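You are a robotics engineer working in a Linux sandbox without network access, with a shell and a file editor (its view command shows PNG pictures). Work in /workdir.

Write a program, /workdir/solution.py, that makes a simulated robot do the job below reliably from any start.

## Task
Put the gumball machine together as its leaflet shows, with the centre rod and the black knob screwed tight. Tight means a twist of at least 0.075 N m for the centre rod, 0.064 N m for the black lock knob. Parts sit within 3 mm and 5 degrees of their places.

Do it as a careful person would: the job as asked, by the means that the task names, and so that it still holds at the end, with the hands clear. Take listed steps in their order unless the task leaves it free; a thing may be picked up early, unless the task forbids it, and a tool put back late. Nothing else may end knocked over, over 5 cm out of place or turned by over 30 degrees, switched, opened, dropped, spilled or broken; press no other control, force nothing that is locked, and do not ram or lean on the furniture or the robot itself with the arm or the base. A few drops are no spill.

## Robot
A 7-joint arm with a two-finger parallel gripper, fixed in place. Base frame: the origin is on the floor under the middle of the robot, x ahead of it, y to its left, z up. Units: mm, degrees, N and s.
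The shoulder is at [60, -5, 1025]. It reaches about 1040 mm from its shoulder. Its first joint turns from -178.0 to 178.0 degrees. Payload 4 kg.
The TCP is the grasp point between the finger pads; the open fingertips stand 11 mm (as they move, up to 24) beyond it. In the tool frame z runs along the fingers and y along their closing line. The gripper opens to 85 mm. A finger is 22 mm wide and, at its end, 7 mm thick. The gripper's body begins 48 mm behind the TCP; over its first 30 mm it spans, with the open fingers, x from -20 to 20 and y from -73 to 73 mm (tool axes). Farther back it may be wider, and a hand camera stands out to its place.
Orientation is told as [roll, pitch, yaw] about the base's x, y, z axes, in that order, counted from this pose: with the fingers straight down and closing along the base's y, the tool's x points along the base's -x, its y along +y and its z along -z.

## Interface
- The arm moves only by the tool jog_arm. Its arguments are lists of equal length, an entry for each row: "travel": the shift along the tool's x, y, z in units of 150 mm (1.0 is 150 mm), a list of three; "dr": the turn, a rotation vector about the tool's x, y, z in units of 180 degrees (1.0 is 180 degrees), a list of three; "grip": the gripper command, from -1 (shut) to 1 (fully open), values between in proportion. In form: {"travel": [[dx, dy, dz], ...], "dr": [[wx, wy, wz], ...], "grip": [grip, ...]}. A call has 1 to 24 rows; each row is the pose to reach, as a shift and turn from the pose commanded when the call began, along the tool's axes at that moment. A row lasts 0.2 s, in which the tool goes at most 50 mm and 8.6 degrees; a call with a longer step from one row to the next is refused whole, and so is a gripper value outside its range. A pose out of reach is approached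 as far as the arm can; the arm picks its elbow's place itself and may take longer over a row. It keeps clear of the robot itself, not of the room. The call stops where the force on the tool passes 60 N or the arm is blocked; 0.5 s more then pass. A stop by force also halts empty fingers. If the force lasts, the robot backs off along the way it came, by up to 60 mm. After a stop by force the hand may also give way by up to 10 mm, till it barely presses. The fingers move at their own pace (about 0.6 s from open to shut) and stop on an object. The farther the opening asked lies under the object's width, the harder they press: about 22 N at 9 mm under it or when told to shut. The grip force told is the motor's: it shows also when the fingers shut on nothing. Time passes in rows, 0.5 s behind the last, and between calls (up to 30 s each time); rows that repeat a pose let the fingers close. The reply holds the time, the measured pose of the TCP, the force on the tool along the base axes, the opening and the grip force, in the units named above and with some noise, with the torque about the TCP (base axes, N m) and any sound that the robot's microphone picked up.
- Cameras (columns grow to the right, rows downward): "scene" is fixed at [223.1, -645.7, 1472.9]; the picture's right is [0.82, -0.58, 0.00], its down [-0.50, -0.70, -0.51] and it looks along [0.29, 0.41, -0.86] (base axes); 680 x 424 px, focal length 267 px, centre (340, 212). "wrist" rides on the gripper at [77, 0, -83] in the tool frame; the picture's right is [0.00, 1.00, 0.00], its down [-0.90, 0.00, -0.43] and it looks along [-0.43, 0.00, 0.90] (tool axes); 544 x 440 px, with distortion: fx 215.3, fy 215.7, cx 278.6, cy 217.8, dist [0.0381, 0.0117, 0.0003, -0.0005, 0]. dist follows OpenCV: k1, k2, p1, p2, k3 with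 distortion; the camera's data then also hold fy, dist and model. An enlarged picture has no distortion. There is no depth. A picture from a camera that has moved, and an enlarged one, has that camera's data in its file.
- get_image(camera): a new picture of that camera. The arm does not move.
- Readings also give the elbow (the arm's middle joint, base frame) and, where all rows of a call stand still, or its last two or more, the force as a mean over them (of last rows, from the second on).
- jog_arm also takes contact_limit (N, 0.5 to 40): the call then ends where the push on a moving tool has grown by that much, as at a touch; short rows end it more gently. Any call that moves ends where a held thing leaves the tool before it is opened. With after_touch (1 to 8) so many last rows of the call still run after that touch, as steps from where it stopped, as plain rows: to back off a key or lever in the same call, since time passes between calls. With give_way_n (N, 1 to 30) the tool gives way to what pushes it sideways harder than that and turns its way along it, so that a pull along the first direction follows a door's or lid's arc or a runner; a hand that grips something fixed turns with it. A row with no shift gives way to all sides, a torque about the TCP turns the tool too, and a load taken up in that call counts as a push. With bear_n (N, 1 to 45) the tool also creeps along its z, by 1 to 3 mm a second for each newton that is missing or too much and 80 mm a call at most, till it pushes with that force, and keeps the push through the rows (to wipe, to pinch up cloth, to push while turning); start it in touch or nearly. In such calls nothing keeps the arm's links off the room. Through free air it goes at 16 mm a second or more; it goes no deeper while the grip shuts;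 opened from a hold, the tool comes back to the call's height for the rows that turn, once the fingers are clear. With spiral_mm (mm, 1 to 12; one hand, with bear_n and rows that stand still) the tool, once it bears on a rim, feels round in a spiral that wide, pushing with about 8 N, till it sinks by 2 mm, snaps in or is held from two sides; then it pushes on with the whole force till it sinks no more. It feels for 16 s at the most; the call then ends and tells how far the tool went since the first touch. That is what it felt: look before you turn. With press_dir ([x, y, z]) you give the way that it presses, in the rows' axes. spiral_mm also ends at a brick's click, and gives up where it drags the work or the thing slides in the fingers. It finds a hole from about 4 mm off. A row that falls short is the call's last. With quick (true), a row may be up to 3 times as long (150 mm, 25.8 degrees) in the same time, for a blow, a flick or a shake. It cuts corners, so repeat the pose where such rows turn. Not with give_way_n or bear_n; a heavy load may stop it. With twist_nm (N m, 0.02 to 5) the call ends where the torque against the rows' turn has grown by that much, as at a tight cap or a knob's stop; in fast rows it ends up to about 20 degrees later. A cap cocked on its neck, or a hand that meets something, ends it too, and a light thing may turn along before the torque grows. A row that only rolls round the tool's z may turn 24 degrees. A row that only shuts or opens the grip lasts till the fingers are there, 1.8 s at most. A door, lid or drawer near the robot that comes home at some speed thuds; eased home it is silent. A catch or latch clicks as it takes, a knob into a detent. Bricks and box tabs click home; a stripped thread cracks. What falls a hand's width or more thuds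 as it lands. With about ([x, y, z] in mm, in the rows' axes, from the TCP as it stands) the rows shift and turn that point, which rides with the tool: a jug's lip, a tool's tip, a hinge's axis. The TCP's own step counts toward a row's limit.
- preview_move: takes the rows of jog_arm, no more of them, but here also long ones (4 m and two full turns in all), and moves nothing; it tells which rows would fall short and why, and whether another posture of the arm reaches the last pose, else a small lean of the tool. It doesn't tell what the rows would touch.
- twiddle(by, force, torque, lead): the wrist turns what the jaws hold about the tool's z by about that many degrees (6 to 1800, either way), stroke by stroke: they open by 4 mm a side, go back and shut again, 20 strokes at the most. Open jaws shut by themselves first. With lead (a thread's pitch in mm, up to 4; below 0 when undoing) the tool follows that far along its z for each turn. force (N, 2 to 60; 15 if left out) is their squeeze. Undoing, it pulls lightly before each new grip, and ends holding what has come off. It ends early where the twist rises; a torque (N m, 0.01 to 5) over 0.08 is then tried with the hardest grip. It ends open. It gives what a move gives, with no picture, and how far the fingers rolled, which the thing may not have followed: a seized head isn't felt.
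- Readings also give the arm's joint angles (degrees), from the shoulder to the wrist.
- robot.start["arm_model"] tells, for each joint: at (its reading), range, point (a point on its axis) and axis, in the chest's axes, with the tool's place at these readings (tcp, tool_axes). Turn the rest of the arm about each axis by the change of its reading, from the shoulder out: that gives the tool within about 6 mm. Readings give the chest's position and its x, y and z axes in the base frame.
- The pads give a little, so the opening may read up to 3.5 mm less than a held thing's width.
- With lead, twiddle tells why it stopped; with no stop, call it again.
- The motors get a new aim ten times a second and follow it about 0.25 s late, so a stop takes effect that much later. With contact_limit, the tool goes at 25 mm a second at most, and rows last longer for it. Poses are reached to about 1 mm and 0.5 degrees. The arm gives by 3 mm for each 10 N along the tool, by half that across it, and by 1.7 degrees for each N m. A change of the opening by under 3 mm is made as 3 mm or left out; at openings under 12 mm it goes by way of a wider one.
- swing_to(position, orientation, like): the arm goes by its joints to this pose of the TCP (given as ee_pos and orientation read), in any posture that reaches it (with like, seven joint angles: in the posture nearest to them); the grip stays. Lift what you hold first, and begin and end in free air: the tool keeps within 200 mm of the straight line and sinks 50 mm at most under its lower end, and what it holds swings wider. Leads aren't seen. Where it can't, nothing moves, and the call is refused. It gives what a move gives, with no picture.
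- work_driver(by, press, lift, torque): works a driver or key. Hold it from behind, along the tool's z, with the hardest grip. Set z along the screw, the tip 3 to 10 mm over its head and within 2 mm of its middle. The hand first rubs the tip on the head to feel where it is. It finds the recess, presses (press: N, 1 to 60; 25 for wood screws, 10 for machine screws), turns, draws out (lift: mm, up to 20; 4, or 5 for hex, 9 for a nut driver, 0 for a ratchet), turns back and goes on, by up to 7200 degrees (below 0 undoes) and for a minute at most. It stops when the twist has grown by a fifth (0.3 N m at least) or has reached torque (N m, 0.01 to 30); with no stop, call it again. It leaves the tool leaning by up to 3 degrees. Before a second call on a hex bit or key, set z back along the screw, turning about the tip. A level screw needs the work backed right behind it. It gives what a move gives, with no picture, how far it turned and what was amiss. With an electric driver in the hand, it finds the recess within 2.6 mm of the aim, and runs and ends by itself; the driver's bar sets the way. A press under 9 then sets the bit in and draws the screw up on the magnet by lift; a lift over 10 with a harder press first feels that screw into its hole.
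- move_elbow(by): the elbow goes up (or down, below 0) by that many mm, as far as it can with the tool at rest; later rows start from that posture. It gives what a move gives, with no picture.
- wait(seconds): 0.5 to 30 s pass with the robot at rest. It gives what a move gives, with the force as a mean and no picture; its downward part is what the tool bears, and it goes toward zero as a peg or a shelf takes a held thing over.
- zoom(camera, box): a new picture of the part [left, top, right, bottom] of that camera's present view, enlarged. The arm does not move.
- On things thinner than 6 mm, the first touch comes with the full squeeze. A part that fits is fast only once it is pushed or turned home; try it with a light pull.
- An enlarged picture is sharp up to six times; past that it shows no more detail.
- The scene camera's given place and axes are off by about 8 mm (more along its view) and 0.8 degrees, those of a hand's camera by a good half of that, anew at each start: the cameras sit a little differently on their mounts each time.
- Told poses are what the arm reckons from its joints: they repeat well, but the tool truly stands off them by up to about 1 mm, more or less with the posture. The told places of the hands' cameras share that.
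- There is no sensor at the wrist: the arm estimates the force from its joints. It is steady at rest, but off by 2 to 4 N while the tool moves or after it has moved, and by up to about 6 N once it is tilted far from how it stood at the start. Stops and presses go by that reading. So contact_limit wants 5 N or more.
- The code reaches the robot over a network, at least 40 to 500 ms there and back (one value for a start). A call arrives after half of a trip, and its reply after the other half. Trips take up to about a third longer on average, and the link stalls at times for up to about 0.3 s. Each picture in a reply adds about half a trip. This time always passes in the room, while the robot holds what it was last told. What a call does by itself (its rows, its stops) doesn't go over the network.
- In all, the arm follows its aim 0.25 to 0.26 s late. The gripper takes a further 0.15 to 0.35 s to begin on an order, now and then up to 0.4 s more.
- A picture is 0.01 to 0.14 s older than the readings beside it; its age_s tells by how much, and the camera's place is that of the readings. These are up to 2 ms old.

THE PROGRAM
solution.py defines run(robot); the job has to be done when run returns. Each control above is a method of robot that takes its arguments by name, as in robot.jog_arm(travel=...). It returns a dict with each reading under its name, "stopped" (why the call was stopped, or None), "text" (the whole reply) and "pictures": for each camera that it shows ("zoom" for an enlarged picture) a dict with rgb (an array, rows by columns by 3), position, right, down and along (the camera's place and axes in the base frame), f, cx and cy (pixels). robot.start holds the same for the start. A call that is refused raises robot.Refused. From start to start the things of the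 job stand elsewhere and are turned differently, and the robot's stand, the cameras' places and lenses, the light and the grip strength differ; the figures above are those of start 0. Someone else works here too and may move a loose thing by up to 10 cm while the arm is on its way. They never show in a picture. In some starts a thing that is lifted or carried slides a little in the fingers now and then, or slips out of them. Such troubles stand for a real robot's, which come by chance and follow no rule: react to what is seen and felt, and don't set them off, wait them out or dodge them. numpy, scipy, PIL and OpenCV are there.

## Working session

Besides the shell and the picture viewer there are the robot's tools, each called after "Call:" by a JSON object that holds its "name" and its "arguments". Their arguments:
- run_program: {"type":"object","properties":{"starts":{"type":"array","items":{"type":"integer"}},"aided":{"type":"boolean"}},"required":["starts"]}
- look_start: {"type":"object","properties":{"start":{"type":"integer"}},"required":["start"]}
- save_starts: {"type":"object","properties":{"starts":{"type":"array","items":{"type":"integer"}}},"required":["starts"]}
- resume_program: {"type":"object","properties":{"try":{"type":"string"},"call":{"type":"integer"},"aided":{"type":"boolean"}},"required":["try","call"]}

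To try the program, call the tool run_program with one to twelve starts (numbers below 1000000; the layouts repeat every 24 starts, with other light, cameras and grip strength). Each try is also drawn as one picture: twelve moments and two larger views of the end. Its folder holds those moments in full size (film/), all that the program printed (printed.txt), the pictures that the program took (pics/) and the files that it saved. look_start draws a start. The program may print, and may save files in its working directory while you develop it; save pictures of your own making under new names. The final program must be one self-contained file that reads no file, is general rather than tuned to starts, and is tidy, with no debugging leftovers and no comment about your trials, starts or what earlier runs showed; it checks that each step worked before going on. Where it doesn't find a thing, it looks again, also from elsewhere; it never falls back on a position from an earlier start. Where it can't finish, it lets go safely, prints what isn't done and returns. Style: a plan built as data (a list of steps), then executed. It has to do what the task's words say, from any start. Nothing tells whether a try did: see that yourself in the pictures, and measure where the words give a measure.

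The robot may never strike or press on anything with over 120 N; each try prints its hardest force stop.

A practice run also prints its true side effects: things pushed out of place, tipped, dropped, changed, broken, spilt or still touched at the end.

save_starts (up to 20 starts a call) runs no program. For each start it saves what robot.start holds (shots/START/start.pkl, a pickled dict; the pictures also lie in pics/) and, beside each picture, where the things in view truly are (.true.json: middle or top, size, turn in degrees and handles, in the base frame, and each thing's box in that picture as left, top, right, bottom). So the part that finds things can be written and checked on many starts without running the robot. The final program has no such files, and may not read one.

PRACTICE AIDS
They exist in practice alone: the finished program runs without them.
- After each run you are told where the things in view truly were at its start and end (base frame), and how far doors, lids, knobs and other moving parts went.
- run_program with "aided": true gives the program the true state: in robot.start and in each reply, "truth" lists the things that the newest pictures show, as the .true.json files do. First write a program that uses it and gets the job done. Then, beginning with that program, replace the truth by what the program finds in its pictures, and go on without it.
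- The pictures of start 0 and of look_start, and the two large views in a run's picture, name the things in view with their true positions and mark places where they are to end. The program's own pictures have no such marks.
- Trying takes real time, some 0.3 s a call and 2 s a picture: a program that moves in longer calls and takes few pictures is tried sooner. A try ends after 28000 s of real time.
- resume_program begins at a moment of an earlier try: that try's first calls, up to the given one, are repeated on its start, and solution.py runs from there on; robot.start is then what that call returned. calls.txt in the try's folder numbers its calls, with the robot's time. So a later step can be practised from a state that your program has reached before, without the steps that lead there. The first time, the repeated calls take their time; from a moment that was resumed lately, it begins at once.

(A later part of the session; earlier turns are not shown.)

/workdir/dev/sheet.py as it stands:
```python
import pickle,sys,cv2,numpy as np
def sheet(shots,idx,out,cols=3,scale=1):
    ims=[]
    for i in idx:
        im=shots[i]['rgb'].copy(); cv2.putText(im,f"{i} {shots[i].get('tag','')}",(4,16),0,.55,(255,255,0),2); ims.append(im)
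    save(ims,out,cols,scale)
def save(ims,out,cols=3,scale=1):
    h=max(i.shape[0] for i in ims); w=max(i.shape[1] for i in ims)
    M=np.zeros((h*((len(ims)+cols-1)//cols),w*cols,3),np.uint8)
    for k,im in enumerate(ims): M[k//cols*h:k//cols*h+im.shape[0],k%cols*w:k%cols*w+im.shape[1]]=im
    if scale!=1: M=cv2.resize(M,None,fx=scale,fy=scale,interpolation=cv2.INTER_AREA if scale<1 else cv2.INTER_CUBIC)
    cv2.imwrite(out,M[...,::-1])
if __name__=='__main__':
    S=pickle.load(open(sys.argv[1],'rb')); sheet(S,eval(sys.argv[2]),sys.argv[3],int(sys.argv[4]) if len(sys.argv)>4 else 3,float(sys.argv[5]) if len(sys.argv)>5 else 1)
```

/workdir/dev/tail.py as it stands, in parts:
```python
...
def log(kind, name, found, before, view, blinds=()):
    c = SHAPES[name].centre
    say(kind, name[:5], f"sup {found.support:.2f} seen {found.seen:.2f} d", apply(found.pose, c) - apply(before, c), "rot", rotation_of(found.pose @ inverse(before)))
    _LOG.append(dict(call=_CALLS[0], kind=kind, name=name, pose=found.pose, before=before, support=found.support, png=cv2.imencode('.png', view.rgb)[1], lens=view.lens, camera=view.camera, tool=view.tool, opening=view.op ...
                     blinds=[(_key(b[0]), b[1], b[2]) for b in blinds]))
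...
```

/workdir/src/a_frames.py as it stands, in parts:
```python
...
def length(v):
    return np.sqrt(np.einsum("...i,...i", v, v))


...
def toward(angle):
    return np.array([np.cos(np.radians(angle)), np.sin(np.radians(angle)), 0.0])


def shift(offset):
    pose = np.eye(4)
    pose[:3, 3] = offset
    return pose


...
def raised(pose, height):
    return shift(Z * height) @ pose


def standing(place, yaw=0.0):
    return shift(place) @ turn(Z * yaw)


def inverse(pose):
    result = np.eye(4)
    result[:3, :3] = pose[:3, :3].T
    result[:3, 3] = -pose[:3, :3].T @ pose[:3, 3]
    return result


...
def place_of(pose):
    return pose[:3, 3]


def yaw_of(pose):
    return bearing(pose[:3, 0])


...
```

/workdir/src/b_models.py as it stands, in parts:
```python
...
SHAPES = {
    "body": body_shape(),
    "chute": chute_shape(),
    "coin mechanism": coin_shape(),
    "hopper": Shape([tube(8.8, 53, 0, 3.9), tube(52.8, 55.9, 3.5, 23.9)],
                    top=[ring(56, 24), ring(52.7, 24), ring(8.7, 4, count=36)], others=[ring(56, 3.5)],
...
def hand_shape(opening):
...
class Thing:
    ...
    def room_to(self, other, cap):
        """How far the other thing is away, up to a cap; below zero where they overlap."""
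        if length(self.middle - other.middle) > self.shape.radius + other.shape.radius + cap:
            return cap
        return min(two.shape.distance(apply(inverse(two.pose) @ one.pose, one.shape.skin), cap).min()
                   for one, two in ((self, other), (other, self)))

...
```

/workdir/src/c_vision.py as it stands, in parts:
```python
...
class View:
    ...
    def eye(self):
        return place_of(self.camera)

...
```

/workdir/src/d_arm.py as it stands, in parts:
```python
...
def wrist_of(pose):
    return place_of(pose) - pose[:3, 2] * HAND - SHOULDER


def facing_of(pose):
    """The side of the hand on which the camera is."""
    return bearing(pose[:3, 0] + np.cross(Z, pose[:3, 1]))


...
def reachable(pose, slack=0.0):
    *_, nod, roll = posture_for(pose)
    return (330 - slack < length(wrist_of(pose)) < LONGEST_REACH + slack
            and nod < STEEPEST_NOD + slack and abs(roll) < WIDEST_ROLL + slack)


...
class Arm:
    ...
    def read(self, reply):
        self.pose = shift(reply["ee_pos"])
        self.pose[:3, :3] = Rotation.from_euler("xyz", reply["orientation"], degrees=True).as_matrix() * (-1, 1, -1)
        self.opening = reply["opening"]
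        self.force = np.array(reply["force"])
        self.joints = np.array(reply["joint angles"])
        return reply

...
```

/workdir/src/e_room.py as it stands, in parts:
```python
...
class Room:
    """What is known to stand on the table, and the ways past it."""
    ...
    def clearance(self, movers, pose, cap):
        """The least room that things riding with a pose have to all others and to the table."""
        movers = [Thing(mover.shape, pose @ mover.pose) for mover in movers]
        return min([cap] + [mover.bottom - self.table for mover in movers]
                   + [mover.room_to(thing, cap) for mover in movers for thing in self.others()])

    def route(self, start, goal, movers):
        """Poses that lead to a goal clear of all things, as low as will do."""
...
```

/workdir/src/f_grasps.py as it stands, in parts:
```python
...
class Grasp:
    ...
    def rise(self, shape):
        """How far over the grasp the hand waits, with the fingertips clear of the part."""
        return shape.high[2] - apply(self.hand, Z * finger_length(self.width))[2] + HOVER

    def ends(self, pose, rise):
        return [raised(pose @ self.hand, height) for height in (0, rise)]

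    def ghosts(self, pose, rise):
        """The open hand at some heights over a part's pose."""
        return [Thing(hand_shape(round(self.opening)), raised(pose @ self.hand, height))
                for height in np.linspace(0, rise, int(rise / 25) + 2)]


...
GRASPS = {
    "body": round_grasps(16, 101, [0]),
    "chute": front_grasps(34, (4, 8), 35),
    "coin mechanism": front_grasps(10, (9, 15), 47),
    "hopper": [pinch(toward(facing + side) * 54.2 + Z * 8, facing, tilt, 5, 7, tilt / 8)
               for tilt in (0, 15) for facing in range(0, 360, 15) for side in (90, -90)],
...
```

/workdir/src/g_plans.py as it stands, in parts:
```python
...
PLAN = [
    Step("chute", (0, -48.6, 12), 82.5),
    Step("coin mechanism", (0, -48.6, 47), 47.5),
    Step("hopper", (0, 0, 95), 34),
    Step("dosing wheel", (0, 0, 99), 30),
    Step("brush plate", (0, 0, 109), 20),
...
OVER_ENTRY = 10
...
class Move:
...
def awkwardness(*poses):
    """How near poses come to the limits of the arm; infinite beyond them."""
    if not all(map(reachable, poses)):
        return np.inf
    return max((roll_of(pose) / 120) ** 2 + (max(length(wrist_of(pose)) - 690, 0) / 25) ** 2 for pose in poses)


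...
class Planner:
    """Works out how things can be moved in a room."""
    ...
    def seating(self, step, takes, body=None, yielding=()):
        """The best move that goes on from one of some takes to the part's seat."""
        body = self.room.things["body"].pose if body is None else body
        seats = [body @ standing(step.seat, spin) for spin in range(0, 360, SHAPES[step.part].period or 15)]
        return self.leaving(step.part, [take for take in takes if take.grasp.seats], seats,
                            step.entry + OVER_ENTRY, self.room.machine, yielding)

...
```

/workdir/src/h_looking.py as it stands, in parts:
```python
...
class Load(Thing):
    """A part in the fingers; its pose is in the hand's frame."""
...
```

```bash
cd /workdir && cat runs/020_start2/log.txt | cut -c1-150
```

```text
[31] state station_body
[31] workability 0.0
[31] == chute
[31] state assemble
[33] sight chute sup 0.83 seen 1.00 d [ 0.   0.1 -1.4] rot [ 0.2 -0.  -0.2]
[33] grasp 0.4 roll 32.6 tilt 19.0
[36] sight chute sup 0.80 seen 1.00 d [0.4 0.  0.2] rot [-0.1 -0.1  0.1]
[42] closed 0.1 off [ 0.3 -0.4 -0.4] False
[44] held chute sup 0.69 seen 0.98 d [0.2 0.3 0. ] rot [-0.1  0.1 -0.1]
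[44] state approach
[46] mark body sup 0.63 seen 1.00 d [ 0.2 -0.3  0. ] rot [0. 0. 0.]
[48] held chute sup 0.71 seen 0.98 d [-0.   0.   0.2] rot [0.1 0.4 0.1]
[56] down to -0.6 force [-3.2  1.5  2.3]
[60] sight chute sup 0.71 seen 0.97 d [-1.1  0.7  0.5] rot [-0.  -0.4 -0.5]
[60] rests [ 0.7 -0.8 -0.2] 0.7 -0.2
[60] == coin mechanism
[60] state assemble
[62] sight coin  sup 0.70 seen 1.00 d [-0.8 -0.2 -2.1] rot [0.3 0.4 0.1]
[62] grasp 0.1 roll 27.0 tilt 19.0
[65] sight coin  sup 0.70 seen 1.00 d [ 0.6 -0.2  0.5] rot [-0.6 -0.3 -0. ]
[71] closed 0.1 off [-0.7 -0.  -0.2] False
[73] held coin  sup 0.66 seen 0.95 d [ 0.1 -0.3  0.8] rot [-0.2  0.4  0.2]
[73] state approach
[75] mark body sup 0.60 seen 1.00 d [ 0.3 -0.3  0. ] rot [0. 0. 0.]
[77] held coin  sup 0.71 seen 0.95 d [-0.1  0.  -0.4] rot [ 0.2 -0.2 -0. ]
[85] down to -0.5 force [-3.   0.8 -0.9]
[89] sight coin  sup 0.76 seen 0.99 d [-1.   0.8  0.7] rot [-0.7 -0.4 -0.1]
[89] rests [ 0.4 -0.7  0.3] 0.6 -0.1
[89] == hopper
[89] state assemble
[91] sight hoppe sup 0.77 seen 1.00 d [-0.5 -0.4 -0.5] rot [ 0.1  0.  -0. ]
[91] grasp 0.0 roll 2.3 tilt 0.0
[94] sight hoppe sup 0.61 seen 0.86 d [ 1.1  0.2 -0. ] rot [ 0.4 -0.2 -0. ]
[100] closed 1.0 off [0.2 0.2 0.1] False
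[102] held hoppe sup 0.73 seen 0.74 d [ 1.  -1.4 -0.5] rot [-0.3  0.2 -0. ]
[102] state approach
[104] mark body sup 0.52 seen 1.00 d [ 0.5 -0.6 -0. ] rot [-0.  0.  0.]
[106] held hoppe sup 0.62 seen 0.75 d [-0.  -0.  -0.1] rot [-0.2  0.2 -0. ]
[114] down to 0.1 force [-2.7  0.9  2. ]
[115] held hoppe sup 0.57 seen 0.75 d [-0.   0.1  0.1] rot [0.2 0.1 0. ]
[119] sight hoppe sup 0.75 seen 0.91 d [-0.4  0.3 -0.3] rot [ 0.   0.1 -0. ]
[119] rests [-0.3  0.6 -0.1] 0.1 0.0
[119] == dosing wheel
[119] state assemble
[121] sight dosin sup 0.81 seen 1.00 d [-0.1 -0.8  0.1] rot [-0.  -0.2 -0.2]
[121] grasp 0.4 roll 13.4 tilt 0.0
[124] sight dosin sup 0.75 seen 0.95 d [ 0.5 -0.1  0. ] rot [0.1 0.1 0.1]
[130] closed -0.7 off [-0.5  0.5  0.7] False
[132] held dosin sup 0.68 seen 0.84 d [-0.1  0.1 -0. ] rot [-0.1 -0.1 -0.1]
[132] state approach
[134] mark body sup 0.70 seen 1.00 d [ 0.  -0.3  0. ] rot [ 0.  0. -0.]
[136] held dosin sup 0.68 seen 0.84 d [ 0.1 -0.   0.1] rot [-0.1 -0.  -0. ]
[144] down to 0.0 force [-2.9  1.   1.2]
[145] held dosin sup 0.62 seen 0.84 d [ 0.  -0.   0.1] rot [ 0.2  0.1 -0. ]
[149] sight dosin sup 0.71 seen 0.96 d [ 0.  -0.2  0.4] rot [-0.3 -0.1  0.1]
[149] rests [0.6 1.2 0.5] 0.1 0.1
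[149] == brush plate
[149] state assemble
[151] sight brush sup 0.79 seen 1.00 d [-0.4 -0.7 -0.4] rot [-0.2 -0.  -0.1]
[151] grasp 0.0 roll 19.3 tilt 0.0
[154] sight brush sup 0.75 seen 0.94 d [ 0.7 -0.1 -0. ] rot [-0.1  0.1  0.3]
[160] closed -0.4 off [0.2 0.2 0.5] False
[162] held brush sup 0.65 seen 0.76 d [0.6 0.1 0.1] rot [-0.  -0.1 -0.1]
[162] state approach
[164] mark body sup 0.67 seen 1.00 d [ 0.2 -0.2  0. ] rot [ 0.  0. -0.]
[166] held brush sup 0.66 seen 0.76 d [ 0.  0. -0.] rot [0.1 0.1 0. ]
[174] down to 0.1 force [-2.   0.9  2.3]
[175] held brush sup 0.66 seen 0.76 d [-0.  0.  0.] rot [ 0. -0. -0.]
[179] sight brush sup 0.76 seen 1.00 d [-0.4  0.4  0.3] rot [-0.3  0.   0. ]
[179] rests [-0.   0.1  0.4] 0.3 -0.2
[179] == centre rod
[179] state assemble
[181] sight centr sup 0.53 seen 1.00 d [-0.   0.2  4.5] rot [ 0.5  0.3 -0. ]
[181] grasp 0.0 roll -4.3 tilt 0.0
[184] sight centr sup 0.70 seen 1.00 d [ 0.8 -0.7 -4. ] rot [-0.1 -0.1  0. ]
[191] closed 0.1 off [ 0.4 -0.3  1.1] False
[193] held centr sup 0.62 seen 0.82 d [-0.8  1.2 -2.1] rot [-1.  -0.4  0. ]
[193] state approach
[195] mark body sup 0.81 seen 1.00 d [ 0.1 -0.1  0. ] rot [ 0.  0. -0.]
[197] held centr sup 0.49 seen 0.80 d [ 0.3 -0.2  0.5] rot [0.3 0.3 0. ]
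[203] STOP jog_arm stopped in row 4: the force on the tool changed by as much as was asked; the commanded pos
[203] down to 6.6 force [-2.3  4.4 -0.2]
[204] held centr sup 0.51 seen 0.75 d [-0.1  0.1 -0.3] rot [-0.3 -0.1  0. ]
[205] twiddle 910.0 None 949.5
[206] twiddle 900.0 None 947.6
[207] twiddle 321.0 the twist at the wrist rose to the torque asked for 946.9
[207] screwed True 1.0
[211] sight centr sup 0.47 seen 1.00 d [0.1 0.3 3.3] rot [ 0.1 -0.1 -0. ]
[211] rests [-0.3 -0.   3.3] 0.1 -0.0
[211] SETBACK the centre rod does not sit right
[211] state recover
[211] state assemble
[213] sight centr sup 0.45 seen 1.00 d [-0.  -0.5  1.1] rot [ 0.  -0.1 -0. ]
[213] grasp 0.0 roll 5.5 tilt 0.0
[216] sight centr sup 0.58 seen 1.00 d [ 0.  -0.3 -3.9] rot [0.1 0.5 0. ]
[223] closed 0.1 off [-0.   0.1 -0.1] False
[225] held centr sup 0.52 seen 0.81 d [-0.4  1.1 -3.3] rot [-2.7 -2.2  0.9]
[225] state approach
[227] mark body sup 0.13 seen 1.00 d [ 3.2 -3.2 -0. ] rot [-0. -0. -0.]
[227] SETBACK the machine is not where it was
[227] state recover
[227] state assemble
[227] state approach
[229] mark body sup 0.12 seen 1.00 d [-3.6 -2.8  0. ] rot [ 0.  0. -0.]
[229] SETBACK the machine is not where it was
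[229] state recover
[229] state assemble
[229] state approach
[231] mark body sup 0.13 seen 1.00 d [ 3.6 -1.1 -0. ] rot [-0. -0.  0.]
[231] SETBACK the machine is not where it was
[231] state recover
[231] state assemble
[231] state approach
[233] mark body sup 0.15 seen 1.00 d [ 3.4 -1.5 -0. ] rot [-0. -0.  0.]
[233] SETBACK the machine is not where it was
[233] state recover
[233] state assemble
[233] state approach
[235] mark body sup 0.12 seen 1.00 d [ 3.5 -2.1  0. ] rot [-0.  0.  0.]
[235] SETBACK the machine is not where it was
[235] state recover
Traceback (most recent call last):
  File "solution.py", line 1726, in run
    _run(_Counted(robot))
    ~~~~^^^^^^^^^^^^^^^^^
  File "solution.py", line 1693, in run
    assembler.persist(assembler.assemble, step)
    ~~~~~~~~~~~~~~~~~^^^^^^^^^^^^^^^^^^^^^^^^^^
  File "solution.py", line 1679, in persist
    return action(*arguments)
  File "solution.py", line 1747, in g
    return f(self, *a, **k)
  File "solution.py", line 1667, in assemble
    seat = self.approach(step)
  File "solution.py", line 1747, in g
    return f(self, *a, **k)
  File "solution.py", line 1608, in approach
    seat = shift(self.line_up(step.onto, mouth, reach)) @ seat
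                 ~~~~~~~~~~~~^^^^^^^^^^^^^^^^^^^^^^^^^
  File "solution.py", line 1527, in line_up
    self.find_machine()
    ~~~~~~~~~~~~~~~~~^^
  File "solution.py", line 1401, in find_machine
    raise Setback("the machine is not where it was")
<run_path>.Setback: the machine is not where it was
```

View /workdir/runs/020_start2/film.png

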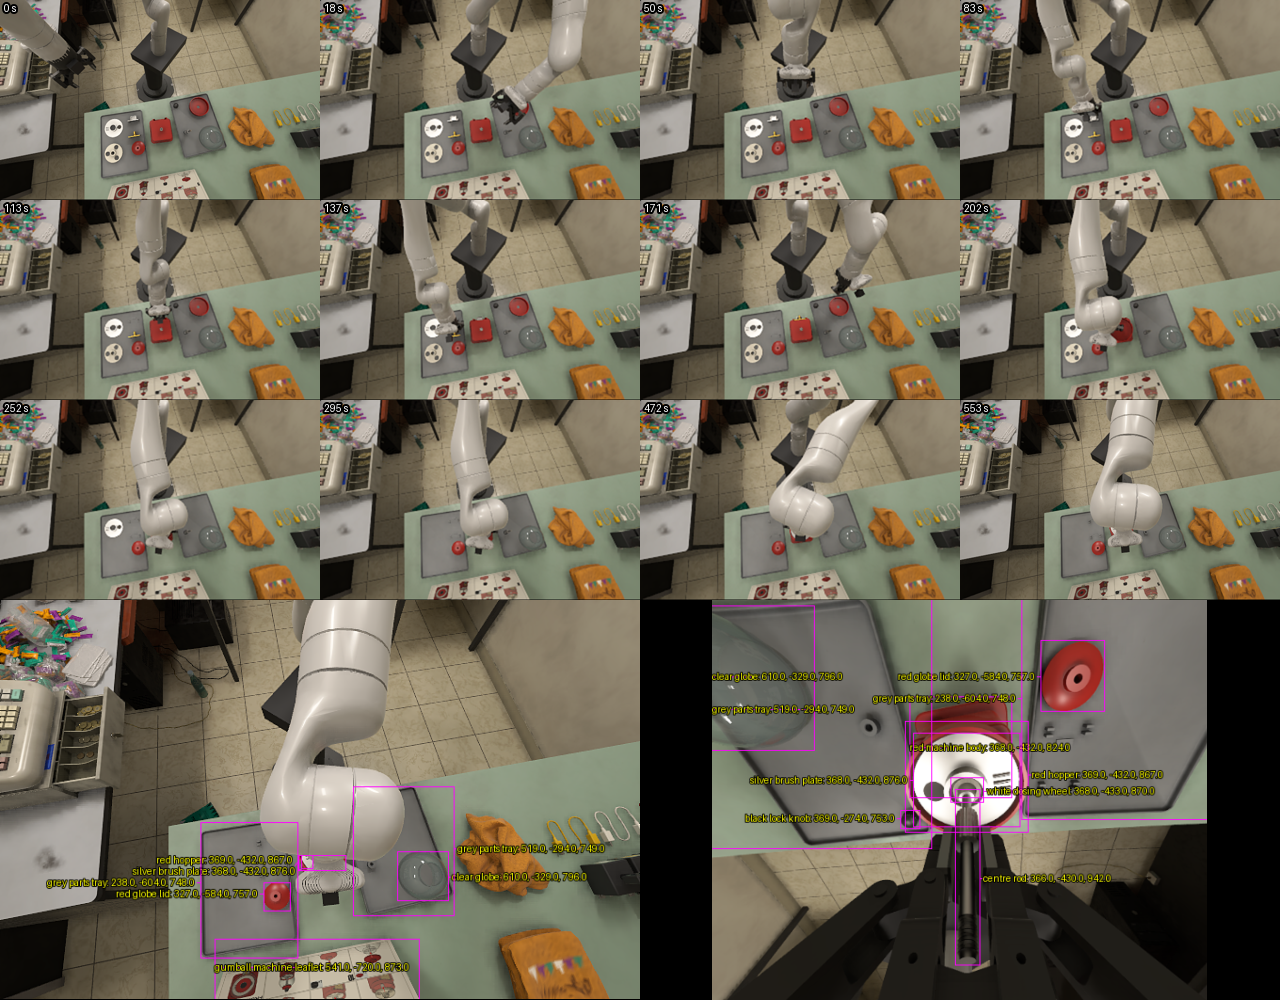

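```bash
cd /workdir && grep -v "state\|^  \|Trace" runs/020_start1/log.txt | cut -c1-120 | head -32; echo ------; grep -v "state\|^  \|Trace" runs/020_start8/log.txt | cut -c1-120 | head -30; echo -----;  grep -v "state\|^  \|Trace" runs/020_start0/log.txt | cut -c1-120 | sed -n '8,24p;72,110p'
```

```text
[31] workability 0.0
[31] == chute
[33] sight chute sup 0.75 seen 1.00 d [ 0.1  0.  -0.9] rot [ 1.9  1.2 -0.3]
[33] grasp 1.9 roll -156.0 tilt 19.0
[36] sight chute sup 0.74 seen 1.00 d [ 1.  -2.   1.8] rot [-7.4 -4.5  0.1]
[42] closed 0.4 off [ 1.4 -0.4  3. ] False
[44] held chute sup 0.51 seen 1.00 d [-0.1  2.  -0.7] rot [7.3 4.  1.4]
[47] mark body sup 0.49 seen 1.00 d [-0.2 -1.   0. ] rot [0. 0. 0.]
[49] held chute sup 0.63 seen 1.00 d [ 0.   0.1 -0.2] rot [-0.2 -0.   0. ]
[57] down to 0.3 force [0.7 3.3 3.2]
[61] sight chute sup 0.62 seen 0.84 d [ 1.3 -1.3  3.1] rot [-0.3 -0.3 -0.2]
[61] rests [0.6 2.5 3.4] 0.5 -0.0
[61] SETBACK the chute does not sit right
[63] sight chute sup 0.70 seen 0.91 d [-2.   2.2 -4.8] rot [-0.5 -0.6 -0.1]
[63] grasp 0.1 roll 21.9 tilt 19.0
[66] sight chute sup 0.80 seen 0.47 d [-0.1  0.6 -0. ] rot [-6.7 -5.2  0.1]
[72] closed -0.1 off [-0.5  0.3 -0.4] False
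[74] held chute sup 0.62 seen 1.00 d [ 1.1 -1.5 -0. ] rot [3.2 3.5 0.1]
[76] mark body sup 0.04 seen 1.00 d [3.  0.8 0. ] rot [ 0. -0.  0.]
[76] SETBACK the machine is not where it was
[78] mark body sup 0.04 seen 1.00 d [1.2 0.8 0. ] rot [-0.  0.  0.]
[78] SETBACK the machine is not where it was
[80] mark body sup 0.04 seen 1.00 d [3.1 2.8 0. ] rot [0. 0. 0.]
[80] SETBACK the machine is not where it was
[82] mark body sup 0.04 seen 1.00 d [2.6 2.1 0. ] rot [ 0.  0. -0.]
[82] SETBACK the machine is not where it was
[84] mark body sup 0.04 seen 1.00 d [ 2.2 -0.7  0. ] rot [0. 0. 0.]
[84] SETBACK the machine is not where it was
<run_path>.Setback: the machine is not where it was
------
[49] workability inf
[49] shove 1.9 [-40.  50.   0.] -148.4 0.0
[52] mark body sup 0.84 seen 1.00 d [0.1 0.3 0. ] rot [0. 0. 0.]
[58] closed 0.0 off [ 0.7 -0.8  0.6] False
[59] shoved [-0.9  1.2  0.2] [-0.1 -0.5 -6.8]
[68] machine body sup 0.24 seen 1.00 d [ 0.7 -2.7 -0. ] rot [0.  0.  5.2]
[68] SETBACK the machine is not where it was
[68] workability 0.0
[68] == chute
[70] sight chute sup 0.79 seen 1.00 d [-1.  -0.2 -0.4] rot [-1.   2.5 -0.3]
[70] grasp 0.8 roll 104.6 tilt 19.0
[73] sight chute sup 0.66 seen 1.00 d [-1.4 -0.9  1.1] rot [-2.6  5.2  0.2]
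[79] closed 0.0 off [-0.1  0.2 -0.3] False
[81] held chute sup 0.62 seen 1.00 d [ 2.2  1.2 -1.3] rot [ 4.1 -6.8 -0.2]
[83] mark body sup 0.16 seen 1.00 d [ 3.  -2.4  0. ] rot [ 0. -0.  0.]
[83] SETBACK the machine is not where it was
[85] mark body sup 0.16 seen 1.00 d [ 2.9 -2.4  0. ] rot [ 0. -0.  0.]
[85] SETBACK the machine is not where it was
[87] mark body sup 0.16 seen 1.00 d [ 2.7 -2.5  0. ] rot [ 0. -0.  0.]
[87] SETBACK the machine is not where it was
[89] mark body sup 0.16 seen 1.00 d [ 2.8 -2.6  0. ] rot [ 0. -0.  0.]
[89] SETBACK the machine is not where it was
[91] mark body sup 0.16 seen 1.00 d [ 2.7 -2.6 -0. ] rot [-0. -0. -0.]
[91] SETBACK the machine is not where it was
[93] mark body sup 0.16 seen 1.00 d [ 2.6 -2.4 -0. ] rot [-0. -0. -0.]
[93] SETBACK the machine is not where it was
<run_path>.Setback: the machine is not where it was
-----
[46] mark body sup 0.59 seen 1.00 d [ 0.2 -0.   0. ] rot [0. 0. 0.]
[48] held chute sup 0.70 seen 0.99 d [ 0.4 -0.5 -0.9] rot [2.3 3.6 0.4]
[56] down to 0.4 force [-0.1  1.3  4.4]
[60] sight chute sup 0.66 seen 0.92 d [-1.1  1.3 -0.1] rot [ 0.9  0.3 -0.3]
[60] rests [-0.3 -1.   0.3] 0.8 -0.3
[60] == coin mechanism
[62] sight coin  sup 0.66 seen 1.00 d [ 0.5 -0.6  1.6] rot [ 0.2 -1.6 -0.7]
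[64] sight coin  sup 0.65 seen 1.00 d [-0.2  0.1 -0.3] rot [ 0.3  0.5 -0.1]
[64] aside coin mechanism [ 496.9 -391.3  744.3] False
[67] sight coin  sup 0.62 seen 1.00 d [-0.4  0.3 -1.4] rot [-0.8  1.2  0.9]
[73] closed -1.0 off [-0.5  0.   0. ] False
[75] held coin  sup 0.70 seen 0.60 d [-0.3  0.7 -0.4] rot [ 0.2 -0.2 -0.4]
[77] held coin  sup 0.71 seen 0.60 d [ 0.3 -0.1  0.1] rot [-0.2  0.1 -0.1]
[86] sight coin  sup 0.61 seen 1.00 d [ 0.5  2.9 -0.4] rot [-7.1 -1.4  0.7]
[86] grasp 0.2 roll -51.9 tilt 19.0
[89] sight coin  sup 0.64 seen 1.00 d [-0.5  0.2 -0.4] rot [-0.  0.  0.]
[95] closed 0.0 off [-0.8  0.2  0.6] False
[214] held centr sup 0.59 seen 0.77 d [-0.5  0.7 -1.2] rot [-0.6 -0.3  0. ]
[216] mark body sup 0.78 seen 1.00 d [-0.  -0.2  0. ] rot [ 0.  0. -0.]
[218] held centr sup 0.56 seen 0.77 d [ 0.  -0.   0.1] rot [-0. -0. -0.]
[224] STOP jog_arm stopped in row 6: the force on the tool changed by as much as was asked; the commanded pos
[224] down to 6.7 force [1.9 0.1 0.4]
[225] held centr sup 0.56 seen 0.78 d [-0.2  0.5 -1. ] rot [-0.4 -0.5 -0. ]
[226] twiddle 870.0 None 947.6
[227] twiddle 910.0 None 945.3
[228] twiddle 383.0 the twist at the wrist rose to the torque asked for 944.7
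[228] screwed True -0.2
[232] sight centr sup 0.42 seen 1.00 d [ 0.1 -0.1 -0.3] rot [-0.3 -0.1 -0. ]
[232] rests [ 0.2  0.2 -0.3] 0.4 0.0
[232] == globe
[234] sight globe sup 0.44 seen 1.00 d [ 0.4 -0.   0.1] rot [-0.  -0.2 -0. ]
[234] grasp 1.8 roll 3.9 tilt 12.0
[237] sight globe sup 0.42 seen 1.00 d [-0.1  0.1 -0.4] rot [-0.  0. -0.]
[243] closed -0.4 off [0.2 0.7 0.3] False
[245] held globe sup 0.39 seen 0.93 d [ 0.4  0.2 -0.3] rot [-0.1 -0.  -0. ]
[247] mark hoppe sup 0.43 seen 0.84 d [ 0.3 -0.4 -0. ] rot [-0. -0.  0.]
[249] held globe sup 0.34 seen 0.93 d [-0.   0.1  0. ] rot [0.1 0.  0. ]
[258] down to 0.2 force [ 0.7 -0.4  2.4]
[259] held globe sup 0.36 seen 0.93 d [ 0. -0. -0.] rot [-0.  -0.1  0. ]
[263] sight globe sup 0.48 seen 1.00 d [-0.1  0.4  0.5] rot [ 0.1  0.2 -0. ]
[263] rests [-1.   0.8  0.6] 0.1 0.1
[263] == lid
[265] sight lid sup 0.81 seen 1.00 d [ 0.2 -0.1 -0.3] rot [ 0.  -0.1  0. ]
[265] grasp 1.7 roll -25.1 tilt 0.0
[268] sight lid sup 0.72 seen 0.95 d [-0.5  0.1  0.5] rot [-0.1  0.  -0. ]
[274] closed -0.4 off [-0.   0.3  0.3] False
[276] held lid sup 0.64 seen 0.82 d [-0.3  0.1  0.1] rot [-0.   0.4 -0. ]
[276] SETBACK no free way was found
[276] SETBACK no free way was found
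[276] SETBACK no free way was found
[276] SETBACK no free way was found
[276] SETBACK no free way was found
[276] SETBACK no free way was found
<run_path>.Setback: no free way was found
```

```bash
cd /workdir && cat > dev/st.py <<'EOF'
exec(open('/workdir/dev/ld.py').read())
def state(run,call):
    s=pickle.load(open(f'/workdir/runs/{run}/log.pkl','rb'))['states'][call]
    R=Room(); R.table,R.machine,R.clutter=s['table'],s['machine'],s['clutter']
    R.things={k:Thing(SHAPES[k],p) for k,p in s['things'].items()}
    load=s['load'] and Load(SHAPES[s['load'][0]],s['load'][1],s['load'][0],GRASPS[s['load'][0]][s['load'][2]])
    return R,load,s
EOF
cat > tmp/d1.py <<'EOF'
exec(open('/workdir/dev/st.py').read())
R,load,s=state('020_start0',276); P=Planner(R); step=PLAN[7]
m=P.seating(step,[Move(0.0,replace(load.grasp,hand=inverse(load.pose)),[],[])])
seat=m.stops[0]; over=raised(seat@inverse(load.pose),step.entry+OVER_ENTRY)
print(m.cost,place_of(over),length(wrist_of(over)),reachable(over))
movers=[Thing(hand_shape(26),np.eye(4)),load]
back = toward(facing_of(over)) * -(load.shape.high[0] + 12)
start=raised(standing([347,-612,744],-60),30)@inverse(load.pose)
L=pickle.load(open('/workdir/runs/020_start0/log.pkl','rb'))['log']; start=L[-1]['tool']
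print('start',place_of(start),R.clearance(movers,start,16),length(wrist_of(start)))
for g in [*(shift(back * share + Z * up) @ over for share in (1, 0.5) for up in (0, 25)), over]:
    print(length(wrist_of(g)),reachable(g),R.clearance(movers,g,16),R.route(start,g,movers) is not None)
for n,t in R.things.items(): print(n,place_of(t.pose),yaw_of(t.pose))
print(R.table)
R,load,s=state('020_start2',179); P=Planner(R); pose=R.things['knob'].pose; print(pose)
for g in GRASPS['knob'][:24:3]:
    gh=g.ghosts(pose,g.rise(SHAPES['knob']))
    print(round(awkwardness(*g.ends(pose,30)),1),{n:round(min(x.room_to(t,8) for x in gh),1) for n,t in R.things.items() if n!='knob' and min(x.room_to(t,8) for x in gh)<8})
EOF
python3 tmp/d1.py
```

```text
1.6909798973316414 [ 437.59 -525.34 1037.55] 721.6982144198338 True
start [ 347.1 -611.3  814.6] 10.875069971434897 681.9085541725407
687.9698071043751 True 16 False
700.020767469243 True 16 False
704.6473047504005 True 12.264345076787734 False
716.4177855783596 True 16 False
721.6982144198338 True 12.285594480626925 False
body [ 437.51 -525.5   740.27] -133.976499583927
first tray [ 275.65 -648.42  740.27] 45.23339355665981
second tray [ 572.92 -351.63  740.27] 44.027024917948786
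leaflet [ 541.47 -718.4   740.27] -135.92586619044712
knob [ 439.23 -314.53  743.64] -0.00018966968282958988
chute [ 401.82 -490.7   752.35] -134.29471408476252
coin mechanism [ 402.45 -491.02  787.17] -134.09682988952997
hopper [ 438.39 -525.23  834.93] -29.198396099512312
dosing wheel [ 438.1  -525.84  839.88] 105.83650998387637
brush plate [ 437.96 -525.45  849.82] -134.14889848937852
centre rod [ 437.68 -526.19  859.3 ] -13.976157734965282
globe [ 438.8  -525.33  852.42] -28.899784968594552
740.2736120684763
[[   1.      0.      0.    369.22]
 [   0.      1.     -0.   -274.78]
 [  -0.      0.      1.    743.05]
 [   0.      0.      0.      1.  ]]
0.1 {'second tray': np.float64(-3.4)}
0.5 {'second tray': np.float64(-0.9)}
1.2 {'second tray': np.float64(-3.4)}
inf {'second tray': np.float64(-3.5)}
1.3 {'second tray': np.float64(-3.4)}
0.6 {'second tray': np.float64(-0.9)}
0.2 {'second tray': np.float64(-3.4)}
0.0 {'second tray': np.float64(-3.5)}
```

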